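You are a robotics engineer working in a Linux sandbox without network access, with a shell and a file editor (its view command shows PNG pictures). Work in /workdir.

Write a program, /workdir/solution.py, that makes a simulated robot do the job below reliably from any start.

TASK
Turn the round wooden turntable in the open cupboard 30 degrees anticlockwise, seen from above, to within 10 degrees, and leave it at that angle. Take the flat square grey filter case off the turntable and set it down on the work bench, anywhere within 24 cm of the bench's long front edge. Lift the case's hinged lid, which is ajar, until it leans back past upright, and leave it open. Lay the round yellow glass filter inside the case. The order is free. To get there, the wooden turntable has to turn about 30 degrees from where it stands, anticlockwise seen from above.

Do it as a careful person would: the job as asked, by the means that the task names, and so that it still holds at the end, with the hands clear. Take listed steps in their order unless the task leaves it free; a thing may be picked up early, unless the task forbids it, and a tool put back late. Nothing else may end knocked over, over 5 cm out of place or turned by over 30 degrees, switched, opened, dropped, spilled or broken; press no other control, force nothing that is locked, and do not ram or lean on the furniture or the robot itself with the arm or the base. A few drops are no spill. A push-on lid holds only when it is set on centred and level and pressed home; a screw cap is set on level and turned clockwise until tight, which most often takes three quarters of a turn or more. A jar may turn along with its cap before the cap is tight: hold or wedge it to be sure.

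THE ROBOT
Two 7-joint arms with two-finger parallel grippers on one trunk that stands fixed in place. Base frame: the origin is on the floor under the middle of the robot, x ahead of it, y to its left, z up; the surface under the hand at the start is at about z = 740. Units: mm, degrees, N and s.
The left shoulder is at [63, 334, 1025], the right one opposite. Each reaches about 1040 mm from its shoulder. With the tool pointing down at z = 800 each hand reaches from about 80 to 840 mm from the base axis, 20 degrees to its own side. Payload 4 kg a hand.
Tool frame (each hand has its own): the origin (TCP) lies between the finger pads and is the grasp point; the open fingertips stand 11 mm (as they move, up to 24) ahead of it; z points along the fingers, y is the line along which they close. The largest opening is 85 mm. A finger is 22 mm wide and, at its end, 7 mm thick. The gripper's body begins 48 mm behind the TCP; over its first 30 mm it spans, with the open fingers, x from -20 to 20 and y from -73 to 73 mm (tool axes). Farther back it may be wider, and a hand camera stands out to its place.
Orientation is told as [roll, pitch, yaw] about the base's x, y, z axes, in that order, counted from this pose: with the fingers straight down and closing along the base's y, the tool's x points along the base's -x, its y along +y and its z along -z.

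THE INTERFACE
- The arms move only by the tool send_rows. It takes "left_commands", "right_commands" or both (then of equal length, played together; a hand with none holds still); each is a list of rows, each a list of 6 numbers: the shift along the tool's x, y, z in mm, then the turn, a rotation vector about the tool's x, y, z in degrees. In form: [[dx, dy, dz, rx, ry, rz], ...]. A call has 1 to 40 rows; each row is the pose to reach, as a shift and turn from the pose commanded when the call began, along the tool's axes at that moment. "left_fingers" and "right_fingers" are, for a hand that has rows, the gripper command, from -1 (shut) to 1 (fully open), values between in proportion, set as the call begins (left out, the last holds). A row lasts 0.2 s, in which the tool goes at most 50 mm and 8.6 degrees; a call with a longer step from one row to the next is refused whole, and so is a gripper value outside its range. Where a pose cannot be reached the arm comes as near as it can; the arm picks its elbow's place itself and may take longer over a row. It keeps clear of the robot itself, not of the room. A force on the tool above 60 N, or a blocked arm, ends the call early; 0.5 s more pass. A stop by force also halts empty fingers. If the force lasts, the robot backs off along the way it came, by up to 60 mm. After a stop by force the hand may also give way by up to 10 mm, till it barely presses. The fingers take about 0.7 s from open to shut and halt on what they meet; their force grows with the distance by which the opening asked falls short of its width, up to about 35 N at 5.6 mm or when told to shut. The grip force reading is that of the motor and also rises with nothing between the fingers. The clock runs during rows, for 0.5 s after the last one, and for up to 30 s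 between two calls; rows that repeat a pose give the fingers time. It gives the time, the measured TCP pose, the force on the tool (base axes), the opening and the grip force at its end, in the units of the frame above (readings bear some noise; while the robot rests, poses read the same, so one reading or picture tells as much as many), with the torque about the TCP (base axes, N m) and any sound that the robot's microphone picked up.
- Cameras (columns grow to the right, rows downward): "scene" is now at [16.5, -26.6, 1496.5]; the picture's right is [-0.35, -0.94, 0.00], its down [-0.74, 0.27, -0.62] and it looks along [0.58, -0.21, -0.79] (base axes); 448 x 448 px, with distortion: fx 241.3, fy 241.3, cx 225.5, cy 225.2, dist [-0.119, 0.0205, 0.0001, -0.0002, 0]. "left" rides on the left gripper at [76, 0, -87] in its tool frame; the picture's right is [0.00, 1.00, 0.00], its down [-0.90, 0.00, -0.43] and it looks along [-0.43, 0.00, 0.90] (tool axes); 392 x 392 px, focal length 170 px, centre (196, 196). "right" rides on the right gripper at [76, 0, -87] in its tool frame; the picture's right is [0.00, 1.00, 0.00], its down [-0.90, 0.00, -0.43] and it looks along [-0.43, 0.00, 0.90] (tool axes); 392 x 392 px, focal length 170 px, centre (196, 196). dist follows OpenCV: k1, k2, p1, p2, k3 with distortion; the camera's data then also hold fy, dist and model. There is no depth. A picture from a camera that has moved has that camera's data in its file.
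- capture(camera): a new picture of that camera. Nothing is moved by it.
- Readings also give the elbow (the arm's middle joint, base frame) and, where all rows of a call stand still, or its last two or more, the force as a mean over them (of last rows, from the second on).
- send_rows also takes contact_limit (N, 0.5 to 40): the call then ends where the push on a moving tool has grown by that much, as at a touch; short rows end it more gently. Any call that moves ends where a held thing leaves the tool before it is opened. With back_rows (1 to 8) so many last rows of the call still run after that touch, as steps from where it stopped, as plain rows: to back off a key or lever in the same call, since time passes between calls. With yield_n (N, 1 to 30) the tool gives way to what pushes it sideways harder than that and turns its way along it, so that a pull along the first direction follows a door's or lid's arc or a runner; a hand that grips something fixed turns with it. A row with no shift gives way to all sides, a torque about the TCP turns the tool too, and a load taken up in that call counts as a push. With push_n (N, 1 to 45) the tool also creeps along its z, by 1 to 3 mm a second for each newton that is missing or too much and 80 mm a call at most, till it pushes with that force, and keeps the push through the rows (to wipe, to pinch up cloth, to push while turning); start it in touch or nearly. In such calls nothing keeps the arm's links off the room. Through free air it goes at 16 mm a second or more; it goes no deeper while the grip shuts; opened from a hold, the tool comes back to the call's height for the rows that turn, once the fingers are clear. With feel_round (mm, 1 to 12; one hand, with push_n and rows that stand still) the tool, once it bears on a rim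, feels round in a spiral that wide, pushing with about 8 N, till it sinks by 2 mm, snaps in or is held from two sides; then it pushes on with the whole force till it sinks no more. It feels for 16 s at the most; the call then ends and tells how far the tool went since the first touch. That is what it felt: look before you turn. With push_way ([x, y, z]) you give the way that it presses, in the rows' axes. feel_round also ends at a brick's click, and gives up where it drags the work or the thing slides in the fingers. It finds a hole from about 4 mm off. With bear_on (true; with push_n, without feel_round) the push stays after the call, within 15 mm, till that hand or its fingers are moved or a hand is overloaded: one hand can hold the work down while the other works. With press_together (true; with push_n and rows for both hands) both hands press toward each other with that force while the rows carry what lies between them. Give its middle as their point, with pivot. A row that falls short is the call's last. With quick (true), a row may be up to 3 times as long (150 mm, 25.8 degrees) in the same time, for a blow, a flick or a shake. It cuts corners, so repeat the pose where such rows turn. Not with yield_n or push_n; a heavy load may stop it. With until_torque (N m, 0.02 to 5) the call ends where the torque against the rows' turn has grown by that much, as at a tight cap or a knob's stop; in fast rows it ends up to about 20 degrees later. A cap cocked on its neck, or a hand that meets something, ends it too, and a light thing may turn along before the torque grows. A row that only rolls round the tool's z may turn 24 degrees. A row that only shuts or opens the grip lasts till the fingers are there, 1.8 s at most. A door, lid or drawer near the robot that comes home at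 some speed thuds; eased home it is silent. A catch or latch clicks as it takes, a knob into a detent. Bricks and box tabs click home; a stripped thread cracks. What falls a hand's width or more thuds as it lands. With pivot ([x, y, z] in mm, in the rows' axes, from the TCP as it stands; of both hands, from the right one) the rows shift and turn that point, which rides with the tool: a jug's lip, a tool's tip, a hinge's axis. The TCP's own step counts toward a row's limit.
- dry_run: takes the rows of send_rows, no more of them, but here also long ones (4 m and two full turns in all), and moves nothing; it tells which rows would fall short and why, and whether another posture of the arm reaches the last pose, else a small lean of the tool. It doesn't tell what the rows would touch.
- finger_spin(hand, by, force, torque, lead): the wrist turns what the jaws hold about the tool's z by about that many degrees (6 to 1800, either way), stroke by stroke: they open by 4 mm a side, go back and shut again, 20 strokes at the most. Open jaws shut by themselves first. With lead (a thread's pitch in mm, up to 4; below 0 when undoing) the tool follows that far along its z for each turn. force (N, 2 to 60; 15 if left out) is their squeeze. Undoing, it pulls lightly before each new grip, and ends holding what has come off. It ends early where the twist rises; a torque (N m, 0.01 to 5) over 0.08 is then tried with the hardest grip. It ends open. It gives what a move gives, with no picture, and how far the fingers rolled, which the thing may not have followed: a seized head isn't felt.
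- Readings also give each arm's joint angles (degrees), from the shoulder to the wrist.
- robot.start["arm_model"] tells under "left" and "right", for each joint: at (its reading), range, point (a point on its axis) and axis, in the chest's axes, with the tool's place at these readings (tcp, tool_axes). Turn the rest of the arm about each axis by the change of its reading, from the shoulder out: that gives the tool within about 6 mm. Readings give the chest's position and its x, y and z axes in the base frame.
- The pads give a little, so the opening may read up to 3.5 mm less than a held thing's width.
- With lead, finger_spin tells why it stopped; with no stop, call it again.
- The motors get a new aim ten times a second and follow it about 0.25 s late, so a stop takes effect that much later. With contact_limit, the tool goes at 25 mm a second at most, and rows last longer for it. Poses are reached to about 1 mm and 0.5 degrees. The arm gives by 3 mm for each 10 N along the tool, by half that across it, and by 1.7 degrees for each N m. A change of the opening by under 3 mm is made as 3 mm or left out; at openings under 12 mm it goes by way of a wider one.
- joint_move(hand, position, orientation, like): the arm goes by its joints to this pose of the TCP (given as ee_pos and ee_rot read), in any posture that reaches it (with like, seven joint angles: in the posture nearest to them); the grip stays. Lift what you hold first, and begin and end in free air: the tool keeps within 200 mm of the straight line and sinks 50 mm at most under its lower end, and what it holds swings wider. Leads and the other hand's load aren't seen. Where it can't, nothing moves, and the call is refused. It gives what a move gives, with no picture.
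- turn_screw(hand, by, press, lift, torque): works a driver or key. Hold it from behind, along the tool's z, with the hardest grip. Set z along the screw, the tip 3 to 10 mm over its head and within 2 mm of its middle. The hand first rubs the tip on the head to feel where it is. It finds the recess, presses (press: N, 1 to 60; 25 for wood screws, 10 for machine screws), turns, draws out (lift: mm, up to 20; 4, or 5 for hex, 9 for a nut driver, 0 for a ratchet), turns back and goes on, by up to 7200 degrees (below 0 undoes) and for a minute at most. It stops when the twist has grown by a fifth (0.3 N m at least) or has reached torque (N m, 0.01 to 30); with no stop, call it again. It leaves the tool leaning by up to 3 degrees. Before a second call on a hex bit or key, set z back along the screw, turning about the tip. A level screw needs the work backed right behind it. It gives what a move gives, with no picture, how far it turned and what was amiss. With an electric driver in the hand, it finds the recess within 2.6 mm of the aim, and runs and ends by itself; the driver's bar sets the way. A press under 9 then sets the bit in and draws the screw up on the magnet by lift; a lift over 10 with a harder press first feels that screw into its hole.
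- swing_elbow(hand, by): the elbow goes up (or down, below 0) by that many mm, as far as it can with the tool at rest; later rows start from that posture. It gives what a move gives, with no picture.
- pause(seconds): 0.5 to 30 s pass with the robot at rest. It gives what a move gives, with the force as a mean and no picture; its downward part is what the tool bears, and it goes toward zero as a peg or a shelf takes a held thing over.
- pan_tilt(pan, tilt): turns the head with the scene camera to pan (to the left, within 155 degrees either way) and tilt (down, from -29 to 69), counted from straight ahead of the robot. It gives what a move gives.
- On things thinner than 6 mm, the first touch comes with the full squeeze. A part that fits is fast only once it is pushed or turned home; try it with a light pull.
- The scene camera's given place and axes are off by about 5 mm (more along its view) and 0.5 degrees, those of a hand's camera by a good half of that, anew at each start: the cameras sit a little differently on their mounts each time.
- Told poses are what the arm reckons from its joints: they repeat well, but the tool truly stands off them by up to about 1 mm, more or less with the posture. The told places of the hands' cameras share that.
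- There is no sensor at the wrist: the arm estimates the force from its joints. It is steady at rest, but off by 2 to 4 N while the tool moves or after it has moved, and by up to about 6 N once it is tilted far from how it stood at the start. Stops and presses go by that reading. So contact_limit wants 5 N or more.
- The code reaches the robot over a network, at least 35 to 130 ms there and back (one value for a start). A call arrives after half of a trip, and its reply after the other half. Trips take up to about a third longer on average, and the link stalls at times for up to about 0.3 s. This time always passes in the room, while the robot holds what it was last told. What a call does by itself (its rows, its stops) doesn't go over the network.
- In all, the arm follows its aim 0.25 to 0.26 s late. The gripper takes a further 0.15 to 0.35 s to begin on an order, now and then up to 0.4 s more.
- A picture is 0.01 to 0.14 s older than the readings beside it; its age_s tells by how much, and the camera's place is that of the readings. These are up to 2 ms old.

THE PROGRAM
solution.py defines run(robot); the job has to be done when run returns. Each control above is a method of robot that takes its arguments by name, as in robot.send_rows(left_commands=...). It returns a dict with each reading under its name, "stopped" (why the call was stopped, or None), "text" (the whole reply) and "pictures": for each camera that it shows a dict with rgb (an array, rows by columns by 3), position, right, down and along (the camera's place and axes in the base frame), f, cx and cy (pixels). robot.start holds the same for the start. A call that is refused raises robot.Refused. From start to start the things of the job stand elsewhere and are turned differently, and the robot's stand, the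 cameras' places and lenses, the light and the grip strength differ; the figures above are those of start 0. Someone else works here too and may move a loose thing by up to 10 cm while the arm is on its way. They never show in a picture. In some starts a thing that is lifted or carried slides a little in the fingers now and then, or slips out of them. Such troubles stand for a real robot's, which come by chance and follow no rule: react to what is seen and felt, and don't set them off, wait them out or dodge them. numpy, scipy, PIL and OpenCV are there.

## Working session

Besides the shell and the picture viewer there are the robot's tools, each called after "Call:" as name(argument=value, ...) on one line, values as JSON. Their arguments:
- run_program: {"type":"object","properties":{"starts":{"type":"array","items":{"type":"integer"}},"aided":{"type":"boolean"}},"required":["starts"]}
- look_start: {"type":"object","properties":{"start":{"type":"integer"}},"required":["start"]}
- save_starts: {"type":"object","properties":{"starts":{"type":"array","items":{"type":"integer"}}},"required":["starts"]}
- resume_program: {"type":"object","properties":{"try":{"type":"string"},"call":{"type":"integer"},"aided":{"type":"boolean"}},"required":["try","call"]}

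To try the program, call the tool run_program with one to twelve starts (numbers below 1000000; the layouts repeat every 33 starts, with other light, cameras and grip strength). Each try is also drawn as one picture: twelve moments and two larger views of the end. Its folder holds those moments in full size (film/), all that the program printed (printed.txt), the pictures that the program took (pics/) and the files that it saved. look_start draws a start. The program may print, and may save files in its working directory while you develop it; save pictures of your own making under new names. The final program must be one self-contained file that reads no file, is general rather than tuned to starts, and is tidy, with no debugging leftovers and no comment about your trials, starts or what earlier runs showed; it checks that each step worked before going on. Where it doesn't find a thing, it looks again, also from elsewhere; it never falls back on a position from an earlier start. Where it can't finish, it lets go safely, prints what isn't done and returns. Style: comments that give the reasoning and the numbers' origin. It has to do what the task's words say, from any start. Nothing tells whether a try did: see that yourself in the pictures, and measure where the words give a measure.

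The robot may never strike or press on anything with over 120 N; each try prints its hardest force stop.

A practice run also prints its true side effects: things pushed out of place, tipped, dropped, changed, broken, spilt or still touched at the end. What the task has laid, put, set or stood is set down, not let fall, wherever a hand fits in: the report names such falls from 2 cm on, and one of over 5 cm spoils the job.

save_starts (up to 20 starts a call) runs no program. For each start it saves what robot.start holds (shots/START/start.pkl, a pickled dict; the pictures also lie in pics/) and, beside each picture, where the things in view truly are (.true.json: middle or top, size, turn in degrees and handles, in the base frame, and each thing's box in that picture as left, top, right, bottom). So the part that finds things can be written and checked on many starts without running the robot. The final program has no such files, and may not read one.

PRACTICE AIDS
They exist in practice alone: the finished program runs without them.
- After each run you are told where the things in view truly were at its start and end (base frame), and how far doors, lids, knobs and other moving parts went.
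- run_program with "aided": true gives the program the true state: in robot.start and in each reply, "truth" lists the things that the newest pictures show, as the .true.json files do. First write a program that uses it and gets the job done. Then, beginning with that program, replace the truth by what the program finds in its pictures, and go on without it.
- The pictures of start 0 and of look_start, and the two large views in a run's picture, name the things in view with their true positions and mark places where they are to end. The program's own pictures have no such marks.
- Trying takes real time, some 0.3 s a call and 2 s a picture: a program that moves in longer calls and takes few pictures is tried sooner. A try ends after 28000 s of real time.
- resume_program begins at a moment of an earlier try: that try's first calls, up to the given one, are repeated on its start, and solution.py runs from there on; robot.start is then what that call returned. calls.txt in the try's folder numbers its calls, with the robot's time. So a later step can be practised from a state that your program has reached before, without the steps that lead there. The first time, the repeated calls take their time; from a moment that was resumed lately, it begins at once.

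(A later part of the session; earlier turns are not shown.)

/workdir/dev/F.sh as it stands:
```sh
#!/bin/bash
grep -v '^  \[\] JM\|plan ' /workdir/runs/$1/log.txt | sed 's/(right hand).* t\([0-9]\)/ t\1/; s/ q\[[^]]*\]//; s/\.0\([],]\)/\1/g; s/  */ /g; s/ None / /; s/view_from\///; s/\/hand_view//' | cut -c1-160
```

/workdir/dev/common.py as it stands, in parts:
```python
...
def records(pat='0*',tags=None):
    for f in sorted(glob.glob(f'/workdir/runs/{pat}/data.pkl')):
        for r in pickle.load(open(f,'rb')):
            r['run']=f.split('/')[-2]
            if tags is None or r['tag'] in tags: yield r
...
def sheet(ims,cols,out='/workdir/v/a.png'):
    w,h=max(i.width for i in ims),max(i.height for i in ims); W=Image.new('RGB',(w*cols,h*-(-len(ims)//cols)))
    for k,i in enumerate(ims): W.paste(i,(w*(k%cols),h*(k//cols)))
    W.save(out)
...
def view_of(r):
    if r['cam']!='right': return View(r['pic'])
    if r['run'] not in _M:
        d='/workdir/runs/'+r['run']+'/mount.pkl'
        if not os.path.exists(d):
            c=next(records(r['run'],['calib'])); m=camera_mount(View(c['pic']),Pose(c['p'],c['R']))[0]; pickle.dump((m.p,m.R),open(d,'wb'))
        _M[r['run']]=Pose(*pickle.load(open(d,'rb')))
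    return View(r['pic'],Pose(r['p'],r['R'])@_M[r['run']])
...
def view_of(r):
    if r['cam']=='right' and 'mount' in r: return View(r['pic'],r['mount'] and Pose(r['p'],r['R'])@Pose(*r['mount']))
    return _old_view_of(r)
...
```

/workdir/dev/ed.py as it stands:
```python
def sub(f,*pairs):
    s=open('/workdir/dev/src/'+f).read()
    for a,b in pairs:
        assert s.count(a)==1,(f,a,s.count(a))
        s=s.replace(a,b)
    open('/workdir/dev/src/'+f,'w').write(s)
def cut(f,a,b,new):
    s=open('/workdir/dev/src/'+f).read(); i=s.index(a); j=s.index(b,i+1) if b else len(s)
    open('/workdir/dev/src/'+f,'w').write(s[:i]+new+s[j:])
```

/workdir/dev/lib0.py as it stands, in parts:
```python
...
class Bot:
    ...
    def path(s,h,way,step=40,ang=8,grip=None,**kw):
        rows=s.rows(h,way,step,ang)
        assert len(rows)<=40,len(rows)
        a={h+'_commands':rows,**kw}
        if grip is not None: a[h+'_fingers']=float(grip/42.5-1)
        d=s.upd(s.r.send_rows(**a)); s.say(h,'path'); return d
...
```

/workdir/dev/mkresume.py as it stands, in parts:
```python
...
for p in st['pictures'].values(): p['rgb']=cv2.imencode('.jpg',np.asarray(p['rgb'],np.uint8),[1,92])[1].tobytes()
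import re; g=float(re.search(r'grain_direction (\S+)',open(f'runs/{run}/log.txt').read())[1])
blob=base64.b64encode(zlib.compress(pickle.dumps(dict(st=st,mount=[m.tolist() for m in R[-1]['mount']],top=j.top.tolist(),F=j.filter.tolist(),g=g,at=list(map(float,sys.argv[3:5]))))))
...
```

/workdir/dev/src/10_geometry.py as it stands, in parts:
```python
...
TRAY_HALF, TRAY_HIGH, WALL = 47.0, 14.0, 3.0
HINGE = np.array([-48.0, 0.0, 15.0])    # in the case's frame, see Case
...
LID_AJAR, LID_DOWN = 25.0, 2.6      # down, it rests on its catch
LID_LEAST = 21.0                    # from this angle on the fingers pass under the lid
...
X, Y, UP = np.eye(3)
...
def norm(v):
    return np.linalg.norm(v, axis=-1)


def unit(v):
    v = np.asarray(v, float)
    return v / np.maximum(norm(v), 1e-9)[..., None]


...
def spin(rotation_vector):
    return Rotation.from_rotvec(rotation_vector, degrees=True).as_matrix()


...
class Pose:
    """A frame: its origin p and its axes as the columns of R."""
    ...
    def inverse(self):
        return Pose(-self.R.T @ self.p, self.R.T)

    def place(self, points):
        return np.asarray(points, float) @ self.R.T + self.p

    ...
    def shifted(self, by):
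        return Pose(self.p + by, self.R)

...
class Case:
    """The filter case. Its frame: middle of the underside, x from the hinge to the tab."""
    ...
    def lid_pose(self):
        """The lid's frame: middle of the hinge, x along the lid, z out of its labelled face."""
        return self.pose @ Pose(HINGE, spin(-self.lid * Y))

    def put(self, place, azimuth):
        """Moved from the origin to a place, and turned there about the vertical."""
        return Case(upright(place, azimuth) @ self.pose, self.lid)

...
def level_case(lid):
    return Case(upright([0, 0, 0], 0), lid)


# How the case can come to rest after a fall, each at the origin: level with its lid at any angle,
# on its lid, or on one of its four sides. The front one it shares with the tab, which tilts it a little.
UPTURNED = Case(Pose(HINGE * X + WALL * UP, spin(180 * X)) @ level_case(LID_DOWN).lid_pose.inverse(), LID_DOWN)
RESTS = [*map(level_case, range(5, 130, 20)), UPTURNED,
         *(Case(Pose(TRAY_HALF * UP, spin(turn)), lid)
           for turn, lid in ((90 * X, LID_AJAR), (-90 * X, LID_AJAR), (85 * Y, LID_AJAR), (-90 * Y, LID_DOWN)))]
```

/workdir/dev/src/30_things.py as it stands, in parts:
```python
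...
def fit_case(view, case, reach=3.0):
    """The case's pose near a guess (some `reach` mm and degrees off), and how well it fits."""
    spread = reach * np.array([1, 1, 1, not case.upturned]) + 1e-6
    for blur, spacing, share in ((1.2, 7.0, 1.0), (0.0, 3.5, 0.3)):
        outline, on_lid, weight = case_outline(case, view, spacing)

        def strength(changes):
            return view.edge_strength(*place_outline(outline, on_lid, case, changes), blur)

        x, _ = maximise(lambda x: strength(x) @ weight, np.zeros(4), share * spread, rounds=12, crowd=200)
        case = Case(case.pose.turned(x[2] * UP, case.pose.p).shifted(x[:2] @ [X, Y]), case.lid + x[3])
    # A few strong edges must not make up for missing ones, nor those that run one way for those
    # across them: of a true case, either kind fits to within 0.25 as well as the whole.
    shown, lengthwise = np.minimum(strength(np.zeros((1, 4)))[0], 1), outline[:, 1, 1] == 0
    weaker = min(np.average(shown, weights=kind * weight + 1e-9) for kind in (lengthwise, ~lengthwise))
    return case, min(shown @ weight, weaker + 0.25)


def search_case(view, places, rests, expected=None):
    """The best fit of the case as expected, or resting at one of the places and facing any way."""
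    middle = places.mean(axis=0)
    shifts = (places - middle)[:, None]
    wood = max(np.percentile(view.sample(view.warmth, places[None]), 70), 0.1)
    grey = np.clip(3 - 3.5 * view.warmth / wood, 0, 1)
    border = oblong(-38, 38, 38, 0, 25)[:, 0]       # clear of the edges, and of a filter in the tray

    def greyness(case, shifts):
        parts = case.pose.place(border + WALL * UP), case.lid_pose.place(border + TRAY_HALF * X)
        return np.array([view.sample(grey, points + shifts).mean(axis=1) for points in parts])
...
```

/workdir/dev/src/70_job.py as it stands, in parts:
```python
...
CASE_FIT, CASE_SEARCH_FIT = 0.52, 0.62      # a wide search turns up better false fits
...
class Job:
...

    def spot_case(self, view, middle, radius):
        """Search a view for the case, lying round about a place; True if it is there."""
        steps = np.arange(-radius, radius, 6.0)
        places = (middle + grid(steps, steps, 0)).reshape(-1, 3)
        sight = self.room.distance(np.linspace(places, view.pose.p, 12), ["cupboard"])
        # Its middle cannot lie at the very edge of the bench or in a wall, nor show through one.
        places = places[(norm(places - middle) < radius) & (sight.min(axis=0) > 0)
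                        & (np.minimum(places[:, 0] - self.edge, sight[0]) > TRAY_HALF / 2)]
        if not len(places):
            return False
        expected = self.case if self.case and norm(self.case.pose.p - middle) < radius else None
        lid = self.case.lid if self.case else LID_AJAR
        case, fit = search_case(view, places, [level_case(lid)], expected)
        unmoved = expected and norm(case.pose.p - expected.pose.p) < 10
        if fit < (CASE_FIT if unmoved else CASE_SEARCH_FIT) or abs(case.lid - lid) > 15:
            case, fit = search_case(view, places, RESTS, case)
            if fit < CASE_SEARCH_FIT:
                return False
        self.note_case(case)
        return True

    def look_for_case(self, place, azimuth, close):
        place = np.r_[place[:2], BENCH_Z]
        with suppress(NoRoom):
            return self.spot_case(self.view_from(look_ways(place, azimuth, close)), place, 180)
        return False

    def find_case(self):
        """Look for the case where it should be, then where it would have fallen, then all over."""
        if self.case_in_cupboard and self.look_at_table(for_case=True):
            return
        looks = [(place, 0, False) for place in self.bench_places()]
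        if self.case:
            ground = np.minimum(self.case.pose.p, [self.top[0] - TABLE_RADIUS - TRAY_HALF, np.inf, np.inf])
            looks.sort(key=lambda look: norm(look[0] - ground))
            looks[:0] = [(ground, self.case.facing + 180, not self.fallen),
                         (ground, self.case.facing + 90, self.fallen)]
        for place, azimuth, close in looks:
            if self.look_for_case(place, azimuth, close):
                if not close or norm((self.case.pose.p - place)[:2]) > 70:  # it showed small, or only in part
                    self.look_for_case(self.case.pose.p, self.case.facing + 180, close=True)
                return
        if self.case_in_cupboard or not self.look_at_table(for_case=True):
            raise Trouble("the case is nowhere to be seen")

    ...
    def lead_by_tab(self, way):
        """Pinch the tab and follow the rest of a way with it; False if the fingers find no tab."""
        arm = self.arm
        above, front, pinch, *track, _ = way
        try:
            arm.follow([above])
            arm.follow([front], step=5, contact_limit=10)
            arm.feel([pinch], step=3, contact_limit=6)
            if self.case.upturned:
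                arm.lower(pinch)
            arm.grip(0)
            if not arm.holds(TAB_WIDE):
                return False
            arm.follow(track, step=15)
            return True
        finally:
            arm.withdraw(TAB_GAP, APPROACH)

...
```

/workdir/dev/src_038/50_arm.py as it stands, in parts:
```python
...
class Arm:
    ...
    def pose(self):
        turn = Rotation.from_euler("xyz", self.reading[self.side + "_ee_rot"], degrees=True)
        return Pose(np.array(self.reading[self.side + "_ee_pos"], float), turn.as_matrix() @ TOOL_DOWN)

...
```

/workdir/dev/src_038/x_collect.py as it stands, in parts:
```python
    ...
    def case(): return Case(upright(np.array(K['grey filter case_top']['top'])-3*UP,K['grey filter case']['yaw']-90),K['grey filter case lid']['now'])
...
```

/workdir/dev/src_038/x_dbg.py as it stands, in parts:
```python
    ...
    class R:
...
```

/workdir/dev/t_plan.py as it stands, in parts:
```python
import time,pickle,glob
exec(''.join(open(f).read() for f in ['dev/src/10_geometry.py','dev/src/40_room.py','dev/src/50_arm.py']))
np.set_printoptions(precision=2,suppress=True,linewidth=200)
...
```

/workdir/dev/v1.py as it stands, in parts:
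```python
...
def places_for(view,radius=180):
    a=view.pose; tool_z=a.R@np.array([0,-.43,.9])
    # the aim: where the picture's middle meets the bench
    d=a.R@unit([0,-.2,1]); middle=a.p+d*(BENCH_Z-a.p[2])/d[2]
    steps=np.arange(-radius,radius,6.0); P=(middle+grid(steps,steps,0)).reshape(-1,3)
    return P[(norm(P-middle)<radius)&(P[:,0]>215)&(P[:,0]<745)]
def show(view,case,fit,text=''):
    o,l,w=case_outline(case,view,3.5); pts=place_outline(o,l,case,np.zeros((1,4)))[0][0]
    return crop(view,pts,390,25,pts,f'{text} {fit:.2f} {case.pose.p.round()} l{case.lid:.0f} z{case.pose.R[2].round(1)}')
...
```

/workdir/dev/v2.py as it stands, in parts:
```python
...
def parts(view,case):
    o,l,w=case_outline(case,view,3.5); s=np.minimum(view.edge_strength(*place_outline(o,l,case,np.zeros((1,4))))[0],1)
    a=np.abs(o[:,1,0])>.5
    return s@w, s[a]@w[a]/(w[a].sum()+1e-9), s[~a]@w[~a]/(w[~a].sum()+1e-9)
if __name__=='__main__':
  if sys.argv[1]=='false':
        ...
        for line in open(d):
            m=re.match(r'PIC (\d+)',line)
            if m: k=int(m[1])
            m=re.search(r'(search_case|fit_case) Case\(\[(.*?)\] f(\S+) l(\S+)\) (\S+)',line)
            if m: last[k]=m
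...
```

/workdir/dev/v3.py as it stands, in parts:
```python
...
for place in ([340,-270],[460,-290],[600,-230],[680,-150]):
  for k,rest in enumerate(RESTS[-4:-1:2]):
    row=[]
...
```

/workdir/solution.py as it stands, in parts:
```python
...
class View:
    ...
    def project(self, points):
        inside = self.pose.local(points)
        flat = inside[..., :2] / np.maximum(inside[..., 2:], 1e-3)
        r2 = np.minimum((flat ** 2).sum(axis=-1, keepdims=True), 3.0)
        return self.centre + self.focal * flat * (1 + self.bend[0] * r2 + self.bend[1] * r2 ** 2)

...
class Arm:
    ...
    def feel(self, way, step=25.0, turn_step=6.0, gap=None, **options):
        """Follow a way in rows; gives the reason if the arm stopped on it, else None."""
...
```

Call:
run_program(starts=[0,14,16,23], aided=true)

```text
start 0: the program ran to its end; ended at 251 s after 116 calls; force stops 0; side effects: none; picture: runs/042_start0/film.png
truly, at the start (base frame, mm): wooden turntable middle [910.0, -190.0, 973.0], turned to -0.0 degrees (shut 0.0, open 360.0); grey filter case middle [834.0, -85.0, 990.0], turned -135.0 degrees; bench front strip top [315.0, 0.0, 740.0], turned -90.0 degrees; grey filter case lid middle [838.0, -88.0, 1020.0], turned to 24.6 degrees (shut 0.0, open 125.0); yellow filter middle [250.0, 65.0, 743.0], turned 54.0 degrees; grey filter case top [835.0, -85.0, 986.0], turned -135.0 degrees; wide-angle lens front cap middle [482.0, 68.0, 841.0], turned -70.0 degrees; wide-angle lens focus ring middle [482.0, 68.0, 804.0], turned to 0.0 degrees (shut 0.0, open 120.0); cupboard wing latch middle [540.0, -545.0, 1172.0], turned to 90.0 degrees (shut 0.0, open 90.0); wide-angle lens middle [482.0, 68.0, 792.0], turned -70.0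 degrees; ultra-wide lens front cap middle [480.0, -70.0, 799.0], turned -115.0 degrees
truly, at the end (base frame, mm): wooden turntable middle [910.0, -190.0, 973.0], turned to 30.9 degrees (shut 0.0, open 360.0); grey filter case middle [357.0, -257.0, 747.0], turned 179.0 degrees; bench front strip top [315.0, 0.0, 740.0], turned -90.0 degrees; grey filter case lid middle [356.0, -330.0, 798.0], turned to 118.2 degrees (shut 0.0, open 125.0); yellow filter middle [356.0, -259.0, 747.0], turned 55.0 degrees; grey filter case top [357.0, -258.0, 743.0], turned 179.0 degrees; ultra-wide lens front cap middle [480.0, -70.0, 799.0], turned -115.0 degrees; ultra-wide lens focus ring middle [480.0, -70.0, 787.0], turned to 0.0 degrees (shut 0.0, open 120.0); ultra-wide lens middle [480.0, -70.0, 771.0], turned -115.0 degrees; ultra-wide lens aperture ring middle [480.0, -70.0, 760.0], turned to 0.0 degrees (shut 0.0, open 51.0); right cupboard door middle [646.0, -455.0, 990.0], turned to 128.0 degrees (shut 0.0, open 128.0); wide-angle lens front cap middle [482.0, 68.0, 841.0], turned -70.0 degrees; reportage lens front cap middle [572.0, 0.0, 829.0], turned -82.0 degrees; wide-angle lens focus ring middle [482.0, 68.0, 804.0], turned to 0.0 degrees (shut 0.0, open 120.0); reportage lens focus ring middle [572.0, 0.0, 799.0], turned to 0.0 degrees (shut 0.0, open 120.0); wide-angle lens middle [482.0, 68.0, 792.0], turned -70.0 degrees
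truly, parts that move: wooden turntable turns from 0 (shut) to 360 (open) degrees: -0 at the start, -0 to 30.9 on the way, 30.9 at the end; grey filter case lid turns from 0 (shut) to 125 (open) degrees: 24.6 at the start, 24.1 to 118.4 on the way, 118.2 at the end; wide-angle lens focus ring turns from 0 (shut) to 120 (open) degrees: 0 at the start, 0 to 0 on the way, 0 at the end; cupboard wing latch turns from 0 (shut) to 90 (open) degrees: 90 at the start, 90 to 90 on the way, 90 at the end; right cupboard door turns from 0 (shut) to 128 (open) degrees: 128 at the start, 128 to 128 on the way, 128 at the end; telephoto lens aperture ring turns from 0 (shut) to 51 (open) degrees: 0 at the start, 0 to 0 on the way, 0 at the end; portrait lens focus ring turns from 0 (shut) to 120 (open) degrees: 0 at the start, 0 to 0 on the way, 0 at the end; telephoto lens focus ring turns from 0 (shut) to 120 (open) degrees: 0 at the start, 0 to 0 on the way, 0 at the end
NO INJECTION
laying the filter in the case: the filter is no longer where it was
Done: turntable at 30 degrees, lid at 120 degrees.

start 14: the program ran to its end; ended at 593 s after 231 calls; force stops 0; side effects: none; picture: runs/042_start14/film.png
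truly, at the start (base frame, mm): wooden turntable middle [910.0, -190.0, 973.0], turned to -0.0 degrees (shut 0.0, open 360.0); grey filter case middle [822.0, -103.0, 990.0], turned -81.0 degrees; bench front strip top [315.0, 0.0, 740.0], turned -90.0 degrees; grey filter case lid middle [827.0, -103.0, 1020.0], turned to 24.6 degrees (shut 0.0, open 125.0); yellow filter middle [327.0, 82.0, 743.0], turned -137.0 degrees; grey filter case top [823.0, -103.0, 986.0], turned -81.0 degrees; wide-angle lens front cap middle [482.0, 68.0, 841.0], turned -70.0 degrees; wide-angle lens focus ring middle [482.0, 68.0, 804.0], turned to 0.0 degrees (shut 0.0, open 120.0); wide-angle lens middle [482.0, 68.0, 792.0], turned -70.0 degrees; cupboard wing latch middle [540.0, -545.0, 1172.0], turned to 90.0 degrees (shut 0.0, open 90.0); reportage lens front cap middle [572.0, 0.0, 829.0], turned -82.0 degrees; ultra-wide lens front cap middle [480.0, -70.0, 799.0], turned -115.0 degrees
truly, at the end (base frame, mm): wooden turntable middle [910.0, -190.0, 973.0], turned to 29.5 degrees (shut 0.0, open 360.0); grey filter case middle [356.0, -260.0, 747.0], turned -180.0 degrees; bench front strip top [315.0, 0.0, 740.0], turned -90.0 degrees; grey filter case lid middle [357.0, -333.0, 798.0], turned to 118.1 degrees (shut 0.0, open 125.0); yellow filter middle [356.0, -262.0, 747.0], turned -136.0 degrees; grey filter case top [356.0, -261.0, 743.0], turned -180.0 degrees; ultra-wide lens front cap middle [480.0, -70.0, 799.0], turned -115.0 degrees; ultra-wide lens focus ring middle [480.0, -70.0, 787.0], turned to 0.0 degrees (shut 0.0, open 120.0); ultra-wide lens middle [480.0, -70.0, 771.0], turned -115.0 degrees; ultra-wide lens aperture ring middle [480.0, -70.0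, 760.0], turned to 0.0 degrees (shut 0.0, open 51.0); right cupboard door middle [646.0, -455.0, 990.0], turned to 128.0 degrees (shut 0.0, open 128.0); wide-angle lens front cap middle [482.0, 68.0, 841.0], turned -70.0 degrees; reportage lens front cap middle [572.0, 0.0, 829.0], turned -82.0 degrees; wide-angle lens focus ring middle [482.0, 68.0, 804.0], turned to 0.0 degrees (shut 0.0, open 120.0); reportage lens focus ring middle [572.0, 0.0, 799.0], turned to 0.0 degrees (shut 0.0, open 120.0); wide-angle lens middle [482.0, 68.0, 792.0], turned -70.0 degrees
truly, parts that move: wooden turntable turns from 0 (shut) to 360 (open) degrees: -0 at the start, -0 to 29.5 on the way, 29.5 at the end; grey filter case lid turns from 0 (shut) to 125 (open) degrees: 24.6 at the start, 2.6 to 118.1 on the way, 118.1 at the end; wide-angle lens focus ring turns from 0 (shut) to 120 (open) degrees: 0 at the start, 0 to 0 on the way, 0 at the end; cupboard wing latch turns from 0 (shut) to 90 (open) degrees: 90 at the start, 90 to 90 on the way, 90 at the end; right cupboard door turns from 0 (shut) to 128 (open) degrees: 128 at the start, 128 to 128 on the way, 128 at the end; telephoto lens aperture ring turns from 0 (shut) to 51 (open) degrees: 0 at the start, 0 to 0 on the way, 0 at the end; ultra-wide lens focus ring turns from 0 (shut) to 120 (open) degrees: 0 at the start, 0 to 0 on the way, 0 at the end; telephoto lens focus ring turns from 0 (shut) to 120 (open) degrees: 0 at the start, 0 to 0 on the way, 0 at the end
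INJECT [ 436.5 -290.5  787. ] [-1.   0.3  0. ] [ 0. -1.  0.]
setting the case on the bench: stood on edge
setting the case on the bench: the case is no longer where it was
Done: turntable at 29 degrees, lid at 124 degrees.

start 16: the program ran to its end; ended at 326 s after 143 calls; force stops 0; side effects: none; picture: runs/042_start16/film.png
truly, at the start (base frame, mm): wooden turntable middle [910.0, -190.0, 973.0], turned to -0.0 degrees (shut 0.0, open 360.0); grey filter case middle [832.0, -114.0, 990.0], turned 45.0 degrees; bench front strip top [315.0, 0.0, 740.0], turned -90.0 degrees; grey filter case lid middle [828.0, -110.0, 1020.0], turned to 24.6 degrees (shut 0.0, open 125.0); yellow filter middle [360.0, 55.0, 743.0], turned -128.0 degrees; grey filter case top [831.0, -113.0, 986.0], turned 45.0 degrees; wide-angle lens front cap middle [482.0, 68.0, 841.0], turned -70.0 degrees; wide-angle lens focus ring middle [482.0, 68.0, 804.0], turned to 0.0 degrees (shut 0.0, open 120.0); wide-angle lens middle [482.0, 68.0, 792.0], turned -70.0 degrees
truly, at the end (base frame, mm): wooden turntable middle [910.0, -190.0, 973.0], turned to 28.5 degrees (shut 0.0, open 360.0); grey filter case middle [338.0, -142.0, 747.0], turned -60.0 degrees; bench front strip top [315.0, 0.0, 740.0], turned -90.0 degrees; grey filter case lid middle [401.0, -105.0, 797.0], turned to 118.7 degrees (shut 0.0, open 125.0); yellow filter middle [340.0, -142.0, 747.0], turned 142.0 degrees; grey filter case top [338.0, -142.0, 743.0], turned -60.0 degrees; ultra-wide lens front cap middle [480.0, -70.0, 799.0], turned -115.0 degrees; ultra-wide lens focus ring middle [480.0, -70.0, 787.0], turned to 0.0 degrees (shut 0.0, open 120.0); ultra-wide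 lens middle [480.0, -70.0, 771.0], turned -115.0 degrees; right cupboard door middle [646.0, -455.0, 990.0], turned to 128.0 degrees (shut 0.0, open 128.0); wide-angle lens front cap middle [482.0, 68.0, 841.0], turned -70.0 degrees; reportage lens front cap middle [572.0, 0.0, 829.0], turned -82.0 degrees; wide-angle lens focus ring middle [482.0, 68.0, 804.0], turned to 0.0 degrees (shut 0.0, open 120.0); reportage lens focus ring middle [572.0, 0.0, 799.0], turned to 0.0 degrees (shut 0.0, open 120.0); wide-angle lens middle [482.0, 68.0, 792.0], turned -70.0 degrees; reportage lens middle [572.0, 0.0, 786.0], turned -82.0 degrees
truly, parts that move: wooden turntable turns from 0 (shut) to 360 (open) degrees: -0 at the start, -14.4 to 28.5 on the way, 28.5 at the end; grey filter case lid turns from 0 (shut) to 125 (open) degrees: 24.6 at the start, 23.2 to 118.7 on the way, 118.7 at the end; wide-angle lens focus ring turns from 0 (shut) to 120 (open) degrees: 0 at the start, 0 to 0 on the way, 0 at the end; right cupboard door turns from 0 (shut) to 128 (open) degrees: 128 at the start, 128 to 128 on the way, 128 at the end; cupboard wing latch turns from 0 (shut) to 90 (open) degrees: 90 at the start, 90 to 90 on the way, 90 at the end; ultra-wide lens focus ring turns from 0 (shut) to 120 (open) degrees: 0 at the start, 0 to 0 on the way, 0 at the end; telephoto lens aperture ring turns from 0 (shut) to 51 (open) degrees: 0 at the start, 0 to 0 on the way, 0 at the end; macro lens aperture ring turns from 0 (shut) to 60 (open) degrees: 0 at the start, 0 to 0 on the way, 0 at the end
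NO INJECTION
laying the filter in the case: the filter is no longer where it was
Done: turntable at 28 degrees, lid at 116 degrees.

start 23: the program ran to its end; ended at 1622 s after 259 calls; force stops 0; side effects: filter case tipped; picture: runs/042_start23/film.png
truly, at the start (base frame, mm): wooden turntable middle [910.0, -190.0, 973.0], turned to -0.0 degrees (shut 0.0, open 360.0); grey filter case middle [848.0, -123.0, 990.0], turned -4.0 degrees; bench front strip top [315.0, 0.0, 740.0], turned -90.0 degrees; grey filter case lid middle [848.0, -118.0, 1020.0], turned to 24.6 degrees (shut 0.0, open 125.0); yellow filter middle [221.0, 22.0, 743.0], turned 169.0 degrees; grey filter case top [848.0, -122.0, 986.0], turned -4.0 degrees; wide-angle lens front cap middle [482.0, 68.0, 841.0], turned -70.0 degrees; wide-angle lens focus ring middle [482.0, 68.0, 804.0], turned to 0.0 degrees (shut 0.0, open 120.0); wide-angle lens middle [482.0, 68.0, 792.0], turned -70.0 degrees; reportage lens front cap middle [572.0, 0.0, 829.0], turned -82.0 degrees
truly, at the end (base frame, mm): wooden turntable middle [910.0, -190.0, 973.0], turned to 29.8 degrees (shut 0.0, open 360.0); grey filter case middle [383.0, -559.0, 788.0], turned -63.0 degrees; bench front strip top [315.0, 0.0, 740.0], turned -90.0 degrees; grey filter case lid middle [409.0, -545.0, 786.0], turned to 23.7 degrees (shut 0.0, open 125.0); yellow filter middle [221.0, 22.0, 743.0], turned 169.0 degrees; grey filter case top [379.0, -560.0, 787.0], turned -63.0 degrees; ultra-wide lens front cap middle [480.0, -70.0, 799.0], turned -115.0 degrees; ultra-wide lens focus ring middle [480.0, -70.0, 787.0], turned to 0.0 degrees (shut 0.0, open 120.0); ultra-wide lens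 middle [480.0, -70.0, 771.0], turned -115.0 degrees; ultra-wide lens aperture ring middle [480.0, -70.0, 760.0], turned to 0.0 degrees (shut 0.0, open 51.0); right cupboard door middle [646.0, -455.0, 990.0], turned to 128.0 degrees (shut 0.0, open 128.0); wide-angle lens front cap middle [482.0, 68.0, 841.0], turned -70.0 degrees; reportage lens front cap middle [572.0, 0.0, 829.0], turned -82.0 degrees; wide-angle lens focus ring middle [482.0, 68.0, 804.0], turned to 0.0 degrees (shut 0.0, open 120.0); reportage lens focus ring middle [572.0, 0.0, 799.0], turned to 0.0 degrees (shut 0.0, open 120.0); wide-angle lens middle [482.0, 68.0, 792.0], turned -70.0 degrees
truly, parts that move: wooden turntable turns from 0 (shut) to 360 (open) degrees: -0 at the start, -0 to 29.8 on the way, 29.8 at the end; grey filter case lid turns from 0 (shut) to 125 (open) degrees: 24.6 at the start, 21.9 to 24.6 on the way, 23.7 at the end; wide-angle lens focus ring turns from 0 (shut) to 120 (open) degrees: 0 at the start, 0 to 0 on the way, 0 at the end; right cupboard door turns from 0 (shut) to 128 (open) degrees: 128 at the start, 128 to 128 on the way, 128 at the end; cupboard wing latch turns from 0 (shut) to 90 (open) degrees: 90 at the start, 90 to 90 on the way, 90 at the end; portrait lens focus ring turns from 0 (shut) to 120 (open) degrees: 0 at the start, 0 to 0 on the way, 0 at the end; ultra-wide lens focus ring turns from 0 (shut) to 120 (open) degrees: 0 at the start, 0 to 0 on the way, 0 at the end; telephoto lens aperture ring turns from 0 (shut) to 51 (open) degrees: 0 at the start, 0 to 0 on the way, 0 at the end
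INJECT [ 377.3 -560.1  787. ] [0.9 0.5 0. ] [1. 0. 0.]
setting the case on the bench: stood on edge
setting the case on the bench: the case stands on edge
setting the case on the bench: the case stands on edge
setting the case on the bench: the case stands on edge
setting the case on the bench: the case stands on edge
setting the case on the bench: the case stands on edge
Not done: setting the case on the bench, opening the lid, laying the filter in the case
```

```bash
cd /workdir && dev/F.sh 042_start14 | sed -n '/INJECT/,$p' | grep -v travel | head -34; echo; dev/F.sh 042_start23 | sed -n '/INJECT/,$p' | grep -v travel | head -48
```

```text
INJECT [ 436.5 -290.5 787. ] [-1. 0.3 0. ] [ 0. -1. 0.]
 [16] feel t102.5 [ 411.3 -216. 832.5] gap 14.8 F[-1.7, -4.9, 0.5] 
 [16] feel t104.1 [ 392.4 -143.9 832.5] gap 14.8 F[-0.9, -4.7, 0.5] 
setting the case on the bench: stood on edge
 [16] feel t105.7 [ 392.5 -144.1 832.5] gap 84.8 F[-1, -4.8, 0.5] 
PIC 7 find_case/look_for_case [[910, -190, 973], 29.5] [[430, -287, 787], -9, 90] [24.5] [[327, 82, 743], 0]
 [20] search_case Case([ 398.4 -281.1 740. ] f165.7 l48.5) 0.20 
 [47] search_case Case([ 435.3 -289.2 787. ] f76.1 l23.2) 0.52 
PIC 8 find_case/look_for_case [[910, -190, 973], 29.5] [[430, -287, 787], -9, 90] [24.5] [[327, 82, 743], 0]
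 [51] search_case Case([ 392.8 -280.2 740. ] f-14.2 l37.0) 0.31 
 [79] search_case Case([ 435.4 -290.6 787. ] f76.2 l22.7) 0.77 
 [79] feel t180.5 [ 507.2 -225.9 944.1] gap 60.1 F[-3.3, -0.8, -1.6] 
 [79] feel t196.4 [ 493.3 -330.7 827.8] gap 60.1 F[-1.4, -1.2, -1.3] 
 [79] feel t197.2 [ 493.1 -330.9 827.8] gap 60.1 F[-1.6, -1.1, -1.2] 
 [79] feel t198.8 [ 518.2 -337.2 898.6] gap 60.1 F[-2.2, -0.1, -1] 
 [79] feel t200.0 [ 518.2 -337.1 897.4] gap 84.8 F[-1.7, -0.7, -0.2] 
PIC 9 find_case/look_for_case [[910, -190, 973], 29.5] [[463, -293, 747], 167, 0] [18.9] [[327, 82, 743], 0]
 [82] search_case Case([ 463.2 -291.2 740. ] f76.9 l23.0) 0.75 
PIC 10 find_case/look_for_case [[910, -190, 973], 29.5] [[463, -293, 747], 167, 0] [18.9] [[327, 82, 743], 0]
 [87] search_case Case([ 463.3 -293. 740. ] f76.5 l20.3) 0.71 
 [88] feel t225.1 [ 424.4 -194.2 829.5] gap 37.6 F[-1.8, -2.8, -0.2] 
PIC 11 straighten_case/cc2/confirm_case [[910, -190, 973], 29.5] [[463, -293, 747], 167, 0] [18.9] [[327, 82, 743], 0]
 [89] fit_case Case([ 464.6 -292.6 740. ] f76.7 l13.1) 0.80 
 [89] feel t231.9 [ 482.3 -220.1 838.8] gap 37.6 F[-3.2, -1, -0.6] 
 [89] feel t234.3 [ 480.2 -225.8 796. ] gap 37.6 F[-2, -1.4, -0.5] 
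 [89] feel t235.7 [ 478.1 -235.4 792.4] gap 37.6 F[-2.1, 1.5, 0.1] 
 [89] feel t237.1 [ 478.2 -235.3 792.3] gap 0.0 F[-2.1, 1.4, 0.2] 
 [89] feel t238.4 [ 478.2 -235.3 792.3] gap 38.0 F[-2.1, 1.4, 0.1] 
 [89] feel t240.0 [ 480.9 -226.1 867.3] gap 38.0 F[-1.6, -1.5, -1.9] 
 [89] feel t241.9 [ 480.8 -225.9 866.8] gap 0.0 F[-1.4, -1.5, -1.7] 
 [89] feel t261.2 [ 397.9 -303.9 770.3] gap 0.0 F[-0.3, 0.5, -1.7] 
 [89] feel t262.0 [ 398.2 -303.8 770.2] gap 0.0 F[-0.3, 0.5, -1.6] 
 [89] feel t263.6 [ 384.5 -290.1 842.9] gap 0.0 F[-1.4, -1, -1.5] 
 [89] feel t265.2 [ 384.5 -290. 842.6] gap 84.8 F[-1.8, -1.5, -1.5] 

INJECT [ 377.3 -560.1 787. ] [0.9 0.5 0. ] [1. 0. 0.]
 [43] feel t124.5 [ 381.7 -482. 834. ] gap 14.8 F[0.2, -1.2, 1] 
 [43] feel t126.0 [ 380.4 -407.2 833.7] gap 14.8 F[-0.1, -2.1, 0.4] 
setting the case on the bench: stood on edge
 [43] feel t127.7 [ 380.6 -407.2 833.8] gap 85.1 F[-0.1, -2.1, 0.4] 
PIC 7 find_case/look_for_case [[910, -190, 973], 29.8] [[381, -558, 788], -61, 86] [23.6] [[221, 22, 743], 0]
 [47] search_case Case([ 419.3 -538.6 740. ] f29.5 l60.5) 0.39 
 [72] search_case Case([ 394.6 -552. 787. ] f-150.6 l7.5) 0.50 
PIC 8 find_case/look_for_case [[910, -190, 973], 29.8] [[381, -558, 788], -61, 86] [23.6] [[221, 22, 743], 0]
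 [76] search_case Case([ 421.1 -542.1 740. ] f-150.9 l28.9) 0.31 
 [102] search_case Case([ 374.8 -564.2 787. ] f29.2 l46.1) 0.50 
PIC 9 find_case/look_for_case [[910, -190, 973], 29.8] [[383, -559, 788], -63, 86] [23.7] [[221, 22, 743], 0]
 [106] search_case Case([ 233.5 -155.6 740. ] f-10.3 l70.1) 0.20 
 [132] search_case Case([ 220.5 -145.3 787. ] f-179.0 l20.9) 0.68 
PIC 10 find_case/look_for_case [[910, -190, 973], 29.8] [[383, -559, 788], -63, 86] [23.7] [[221, 22, 743], 0]
 [135] search_case Case([250.3 30.7 740. ] f53.0 l17.3) 0.17 
 [155] search_case Case([ 219.7 -161.9 740. ] f0.5 l87.8) 0.25 
 [156] feel t271.5 [183. -48.6 829.2] gap 60.4 F[1.2, -1.6, 0.4] 
 [156] feel t287.7 [ 284.6 -144. 826. ] gap 60.4 F[-1.1, -0.9, 1.6] 
 [156] feel t288.5 [ 284.2 -143.9 825.9] gap 60.4 F[-1.1, -0.9, 1.6] 
 [156] feel t290.0 [ 309.4 -143.4 897.7] gap 60.4 F[-1.2, -0.6, 1] 
 [156] feel t291.4 [ 309.5 -143.5 896.6] gap 85.1 F[-0.6, -0.8, 1.2] 
PIC 11 find_case/look_for_case [[910, -190, 973], 29.8] [[383, -559, 788], -63, 86] [23.7] [[221, 22, 743], 0]
 [159] search_case Case([242. -66.5 740. ] f179.7 l15.0) 0.18 
 [184] search_case Case([204.6 -47.7 787. ] f-179.1 l12.9) 0.65 
PIC 12 find_case/look_for_case [[910, -190, 973], 29.8] [[383, -559, 788], -63, 86] [23.7] [[221, 22, 743], 0]
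 [187] search_case Case([354.6 23.6 740. ] f58.5 l4.0) 0.21 
 [205] search_case Case([240.5 -66.7 787. ] f179.7 l30.7) 0.29 
setting the case on the bench: the case stands on edge
PIC 13 find_case/look_for_case [[910, -190, 973], 29.8] [[383, -559, 788], -63, 86] [23.7] [[221, 22, 743], 0]
 [208] search_case Case([236.3 96. 740. ] f-179.3 l9.1) 0.15 
 [227] search_case Case([207.1 118.3 787. ] f-0.4 l-0.0) 0.54 
PIC 14 find_case/look_for_case [[910, -190, 973], 29.8] [[383, -559, 788], -63, 86] [23.7] [[221, 22, 743], 0]
 [230] search_case Case([322. 68.5 740. ] f79.4 l4.0) 0.22 
 [247] search_case Case([237.7 -12.7 787. ] f179.8 l26.4) 0.35 
PIC 15 find_case/look_for_case [[910, -190, 973], 29.8] [[383, -559, 788], -63, 86] [23.7] [[221, 22, 743], 0]
 [251] search_case Case([215.7 -54.1 787. ] f179.6 l18.6) 0.65 
PIC 16 find_case/look_for_case [[910, -190, 973], 29.8] [[383, -559, 788], -63, 86] [23.7] [[221, 22, 743], 0]
 [255] search_case Case([237.6 95.8 740. ] f-179.9 l8.0) 0.15 
 [276] search_case Case([210.9 120. 787. ] f-88.7 l1.3) 0.59 
 [276] feel t468.5 [187.1 26.4 944.3] gap 60.4 F[-0.2, -0.6, 1.9] 
 [276] feel t487.9 [294.1 -54.5 812.9] gap 60.4 F[-1.7, -0.1, 0.2] 
 [276] feel t488.6 [293.9 -54.4 813.2] gap 60.4 F[-1.7, -0.1, 0.2] 
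 [276] feel t490.2 [346.9 -54.9 866.9] gap 60.4 F[-2.5, -2, 0.2] 
 [276] feel t491.7 [346.7 -54.5 866.4] gap 85.1 F[-2.6, -1.5, 1.3] 
PIC 17 find_case/look_for_case [[910, -190, 973], 29.8] [[383, -559, 788], -63, 86] [23.7] [[221, 22, 743], 0]
 [280] search_case Case([217.7 93.4 740. ] f0.6 l20.4) 0.18 
 [305] search_case Case([204.7 80.3 787. ] f-179.7 l11.2) 0.58 
```

```bash
cd /workdir && cat > dev/v5.py <<'E'
import sys,re; sys.path.insert(0,'dev')
from v2 import *
def logged(run):
    k=None; last={}
    for line in open(f'runs/{run}/log.txt'):
        m=re.match(r'PIC (\d+)',line)
        if m: k=int(m[1])
        m=re.search(r'(search_case|fit_case) Case\(\[(.*?)\] f(\S+) l(\S+)\) (\S+)',line)
        if m: last[k]=(np.array(m[2].split(),float),float(m[3]),float(m[4]),float(m[5]))
    return last
def rebuild(v,p,f,l):
    if p[2]==787: C=[replace(r,lid=l).put([*p[:2],740],a) for r in RESTS[-4:] for a in (f,f+180)]
    elif p[2] in (740,983): C=[level_case(l).put(p,f)]
    else: C=[(lambda c:replace(c,pose=Pose(p,c.pose.R)))(UPTURNED.put(p,f))]
    return max(C,key=lambda c:parts(v,c)[0])
if __name__=='__main__':
    ims=[]
    for a in sys.argv[1:]:
        run,ks=a.split(':'); R=list(records(run)); L=logged(run)
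        for k in map(int,ks.split(',')):
            v=view_of(R[k]); c=rebuild(v,*L[k][:3]); ims.append(show(v,c,L[k][3],str(k))); print(k,np.array(parts(v,c)))
    sheet(ims,4)
E
python dev/v5.py 042_start14:7,8,11 042_start23:7,8,9,11,16
```

```text
7 [0.73 0.79 0.27]
8 [0.78 0.78 0.71]
11 [0.8  0.86 0.76]
7 [0.5  0.52 0.5 ]
8 [0.46 0.27 0.5 ]
9 [0.68 0.47 0.77]
11 [0.66 0.56 0.68]
16 [0.62 0.65 0.5 ]
```

View /workdir/v/a.png

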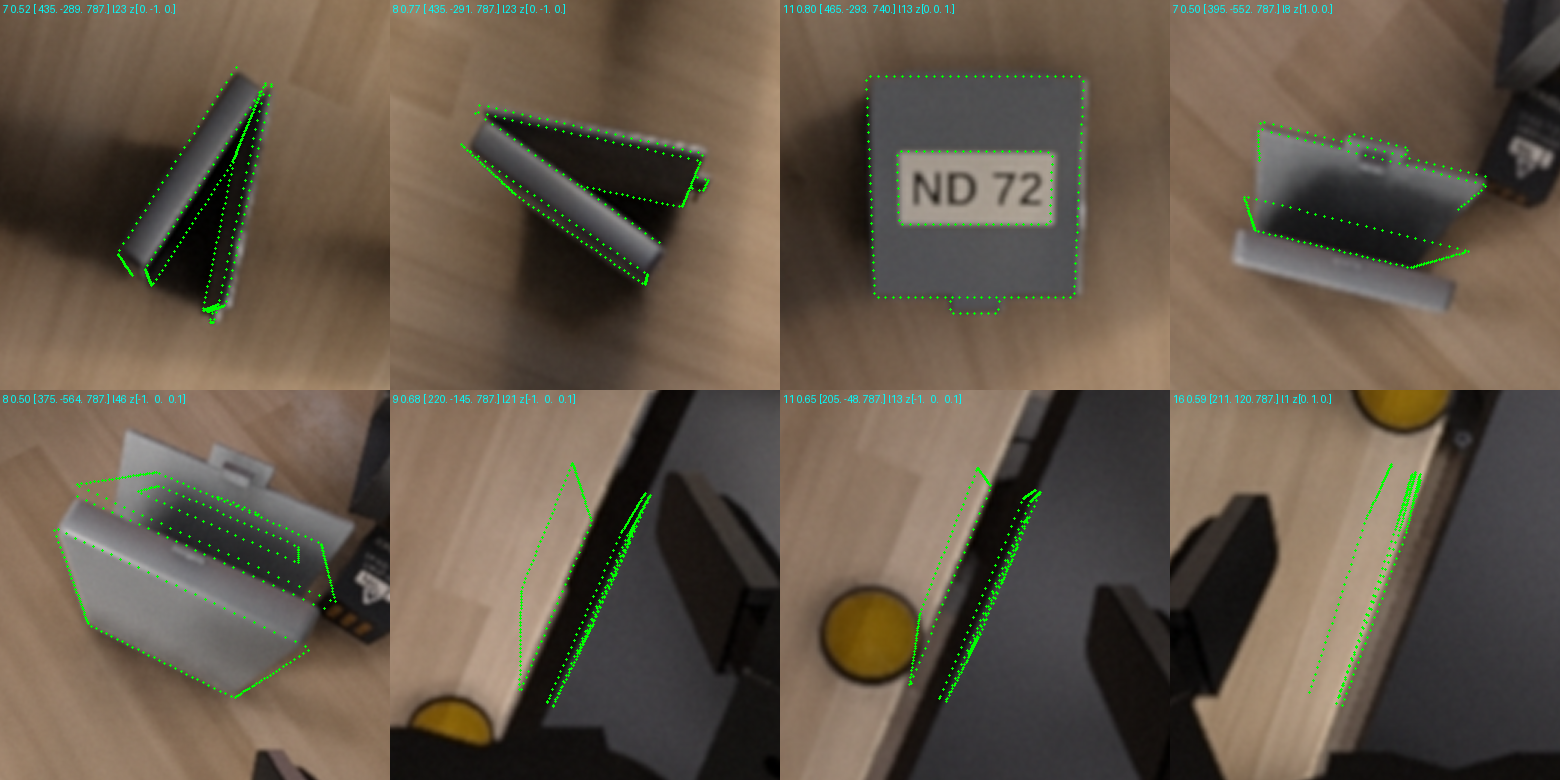

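```bash
cd /workdir && dev/F.sh 042_start14 | sed -n '/t265.2/,$p' | grep "PIC\|Case\|setting" | head -12; python - <<'E'
import sys; sys.path.insert(0,'dev')
from ed import *
cut('30_things.py','    # A few strong edges must not','\n\ndef search_case','''    # On edge and seen from above, the case is little more than parallel lines. They count only if
    # they end with it: one length further along, a true case fits by less than 0.2.
    along = np.r_[2 * TRAY_HALF * np.cross(case.pose.R[:, 2], UP), 0]
    shown = np.minimum(strength(np.outer([0, 1, -1], along)), 1)    # strong edges must not make up for missing ones
    fit, *further = shown @ weight
    return case, fit - case.on_edge * max(max(further) - 0.2, 0)
''')
cut('10_geometry.py','# How the case can come',None,'''# How the case can come to rest after a fall, each at the origin: level with its lid at any angle,
# on its lid, or on one of its four sides. The tab and the hinge stand out, and tilt it by 5 degrees.
UPTURNED = Case(Pose(HINGE * X + WALL * UP, spin(180 * X)) @ level_case(LID_DOWN).lid_pose.inverse(), LID_DOWN)
RESTS = [*map(level_case, range(5, 130, 20)), UPTURNED,
         *(Case(Pose(TRAY_HALF * UP, spin(turn)), LID_LEAST) for turn in (90 * X, -90 * X, 85 * Y, -85 * Y))]


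''')
sub('70_job.py',('''            if self.look_for_case(place, azimuth, close):
                if not close or norm((self.case.pose.p - place)[:2]) > 70:  # it showed small, or only in part
                    self.look_for_case(self.case.pose.p, self.case.facing + 180, close=True)
                return
''','''            if self.look_for_case(place, azimuth, close):
                # From afar it shows small, and far out only in part. On edge it has to be seen twice.
                sure = close and norm(self.case.pose.p[:2] - place[:2]) < 70 and not self.case.on_edge
                if sure or self.look_for_case(self.case.pose.p, self.case.facing + 180) or not self.case.on_edge:
                    return
'''),('def look_for_case(self, place, azimuth, close):','def look_for_case(self, place, azimuth, close=True):'),
('''            arm.feel([pinch], step=3, contact_limit=6)
''','''            # A lying case gives way, so 4 mm too far make sure that the pads are at the lid's edge.
            extra = 0 if self.case.on_edge else 4
            arm.feel([pinch.shifted(extra * unit(pinch.p - front.p))], step=3, contact_limit=6)
'''))
E
dev/build.sh; awk 'length>118' solution.py
cat > dev/v6.py <<'E'
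import sys; sys.path.insert(0,'dev')
from v5 import *
# every bench look of some runs, on-edge rests only, against what the run itself found
seen=[]
for run in sys.argv[1:]:
    R=list(records(run)); L=logged(run); out=[]
    for k,r in enumerate(R):
        if not r['tag'].startswith('find_case/look_for_case') or k not in L: continue
        if any(n==run and norm(r['p']-p)<25 for n,p in seen): continue
        seen.append((run,r['p'])); v=view_of(r); P=places_for(v)
        if len(P)<50: continue
        c,f=search_case(v,P,RESTS[-4:]); out.append(f'{k}:{f:.2f}/{L[k][3]:.2f}'+(f'@{c.pose.p[:2].round()}' if f>.5 else ''))
    print(run,*out,flush=True)
E
export OMP_NUM_THREADS=1 OPENBLAS_NUM_THREADS=1; (python dev/v2.py false | awk '{printf "%s/%s:%s ",$1,$2,$3}'; echo; python dev/v6.py 042_start14 037_start11 037_start20) > /tmp/f.txt & python dev/v6.py 042_start23 032_start23 030_start15 030_start32; wait; cat /tmp/f.txt
```

```text
PIC 12 find_case/look_for_case [[910, -190, 973], 29.5] [[338, -312, 747], 178, 0] [2.6] [[327, 82, 743], 0]
 [93] search_case Case([ 338.7 -314.7 740. ] f-93.4 l2.4) 0.69 
 [118] search_case Case([ 338.7 -314.7 740. ] f-93.4 l2.4) 0.70 
PIC 13 find_case/look_for_case [[910, -190, 973], 29.5] [[338, -312, 747], 178, 0] [2.6] [[327, 82, 743], 0]
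 [121] search_case Case([ 338.6 -309.9 740. ] f86.9 l0.6) 0.78 
PIC 14 straighten_case/cc2/confirm_case [[910, -190, 973], 29.5] [[338, -312, 747], 178, 0] [2.6] [[327, 82, 743], 0]
 [123] fit_case Case([ 338.4 -310.3 740. ] f87.9 l1.7) 0.74 
PIC 15 find_case/look_for_case [[910, -190, 973], 29.5] [[338, -311, 747], 177, 0] [29.9] [[327, 82, 743], 0]
 [126] search_case Case([ 338.7 -311.5 740. ] f86.3 l29.9) 0.71 
PIC 16 find_case/look_for_case [[910, -190, 973], 29.5] [[338, -311, 747], 177, 0] [29.9] [[327, 82, 743], 0]
 [131] search_case Case([ 337.7 -312.1 740. ] f86.8 l29.8) 0.71 
 [133] plan_carrying Case([ 337.7 -312.1 740. ] f86.8 l29.8) Plan([ 298.6 -196.4 795.3] z[-0. -0.9 -0.5] sp18) 
ATTR? get
ATTR? pop
1733 solution.py
042_start23 7:0.69/0.50@[ 375. -562.] 8:0.70/0.50@[ 374. -563.] 9:0.56/0.68@[364. -91.] 10:0.32/0.25 11:0.55/0.65@[311.  64.] 12:0.22/0.29 13:0.42/0.54 14:0.22/0.35 15:0.39/0.65 17:0.44/0.58 19:0.27/0.40 21:0.25/0.26 22:0.59/0.60@[217. 178.] 25:0.49/0.29 28:0.46/0.31 29:0.25/0.29 32:0.55/0.32@[263.  68.] 33:0.40/0.40 38:0.29/0.27 39:0.33/0.40 43:0.49/0.48 44:0.59/0.32@[217.  92.]
032_start23 7:0.22/0.30 8:0.27/0.30 9:0.51/0.31@[ 486. -247.] 10:0.67/0.49@[ 490. -331.] 11:0.22/0.48 12:0.70/0.33@[ 486. -329.] 13:0.23/0.37 14:0.46/0.47 23:0.39/0.59 24:0.22/0.23
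030_start15
030_start32
181/053:0.47 181/056:0.35 181/061:0.27 181/066:0.78 181/071:0.25 181/077:0.21 181/084:0.32 181/087:0.41 181/100:0.51 181/103:0.36 181/108:0.24 181/113:0.61 181/119:0.26 181/125:0.22 181/132:0.35 181/135:0.35 181/147:0.22 181/150:0.34 181/154:0.33 176/051:0.31 176/057:0.4 176/060:0.5 176/066:0.26 176/069:0.21 176/073:0.25 176/076:0.49 
042_start14 7:0.73/0.52@[ 435. -289.] 8:0.82/0.77@[ 431. -285.] 9:0.48/0.75 10:0.41/0.71 12:0.42/0.70 13:0.31/0.78 15:0.39/0.71 16:0.45/0.71 20:0.43/0.73 22:0.46/0.74 23:0.45/0.71 41:0.55/0.76@[ 358. -317.]
037_start11 7:0.29/0.68 8:0.25/0.79 10:0.33/0.67
037_start20 7:0.33/0.79 8:0.27/0.80 10:0.34/0.65
```

```bash
cd /workdir && python - <<'E'
import sys; sys.path.insert(0,'dev')
from ed import *
cut('10_geometry.py','RESTS = [',None,'''LYING = [*map(level_case, range(5, 130, 20)), UPTURNED]
STANDING = [Case(Pose(TRAY_HALF * UP, spin(turn)), LID_LEAST) for turn in (90 * X, -90 * X, 85 * Y, -85 * Y)]


''')
sub('70_job.py',('def spot_case(self, view, middle, radius):','def spot_case(self, view, middle, radius, may_stand=False):'),
('''            case, fit = search_case(view, places, RESTS, case)
''','''            case, fit = search_case(view, places, LYING, case)
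            if fit < CASE_SEARCH_FIT and may_stand:
                # Only in the picture's upper half: in the lower one, a finger passes for a case on edge.
                above_fingers = view.project(places + TRAY_HALF * UP)[:, 1] < view.centre[1]
                case, fit = search_case(view, places[above_fingers], STANDING) if above_fingers.any() else (case, 0)
'''),
('azimuth, close)), place, 180)','azimuth, close)), place, 180, self.fallen)'))
E
dev/build.sh; awk 'length>118' solution.py
sed -i 's/RESTS\[-4:\]/STANDING/g; s/RESTS\[-4:-1:2\]/STANDING[::2]/; s/RESTS/LYING+STANDING/' dev/v[1-6].py
sed -i 's/P=places_for(v)$/P=places_for(v); P=P[v.project(P+47*UP)[:,1]<v.centre[1]]/' dev/v2.py dev/v6.py
export OMP_NUM_THREADS=1 OPENBLAS_NUM_THREADS=1; (python dev/v2.py false | awk '{printf "%s/%s:%s ",$1,$2,$3}'; echo; python dev/v6.py 042_start14 ) > /tmp/f.txt & python dev/v6.py 042_start23 032_start23; wait; cat /tmp/f.txt
```

```text
ATTR? get
ATTR? pop
1737 solution.py
042_start23 7:0.69/0.50@[ 375. -562.] 8:0.70/0.50@[ 374. -563.] 9:0.22/0.68 10:0.19/0.25 11:0.55/0.65@[220. -89.] 12:0.16/0.29 13:0.40/0.54 14:0.24/0.35 15:0.62/0.65@[219. -56.] 17:0.39/0.58 19:0.28/0.40 21:0.25/0.26 22:0.50/0.60@[217. 184.] 25:0.47/0.29 28:0.20/0.31 29:0.30/0.29 32:0.35/0.32 33:0.23/0.40 38:0.29/0.27 39:0.33/0.40 43:0.50/0.48 44:0.59/0.32@[217.  92.]
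032_start23 7:0.27/0.30 8:0.38/0.30 9:0.42/0.31 10:0.71/0.49@[ 492. -334.] 11:0.21/0.48 12:0.70/0.33@[ 486. -329.] 13:0.23/0.37 14:0.46/0.47 23:0.39/0.59 24:0.44/0.23
181/053:0.19 181/056:0.2 181/061:0.15 181/066:0.78 181/071:0.26 181/077:0.21 181/084:0.19 181/087:0.26 181/100:0.13 181/103:0.2 181/108:0.15 181/113:0.61 181/119:0.27 181/125:0.24 181/132:0.19 181/135:0.23 181/147:0.12 181/150:0.21 181/154:0.14 176/051:0.31 176/057:0.09 176/060:0.2 176/066:0.17 176/069:0.2 176/073:0.25 176/076:0.6 
042_start14 7:0.73/0.52@[ 435. -289.] 8:0.77/0.77@[ 435. -291.] 9:0.33/0.75 10:0.41/0.71 12:0.32/0.70 13:0.31/0.78 15:0.35/0.71 16:0.45/0.71 20:0.45/0.73 22:0.41/0.74 23:0.35/0.71 41:0.55/0.76@[ 358. -317.]
```

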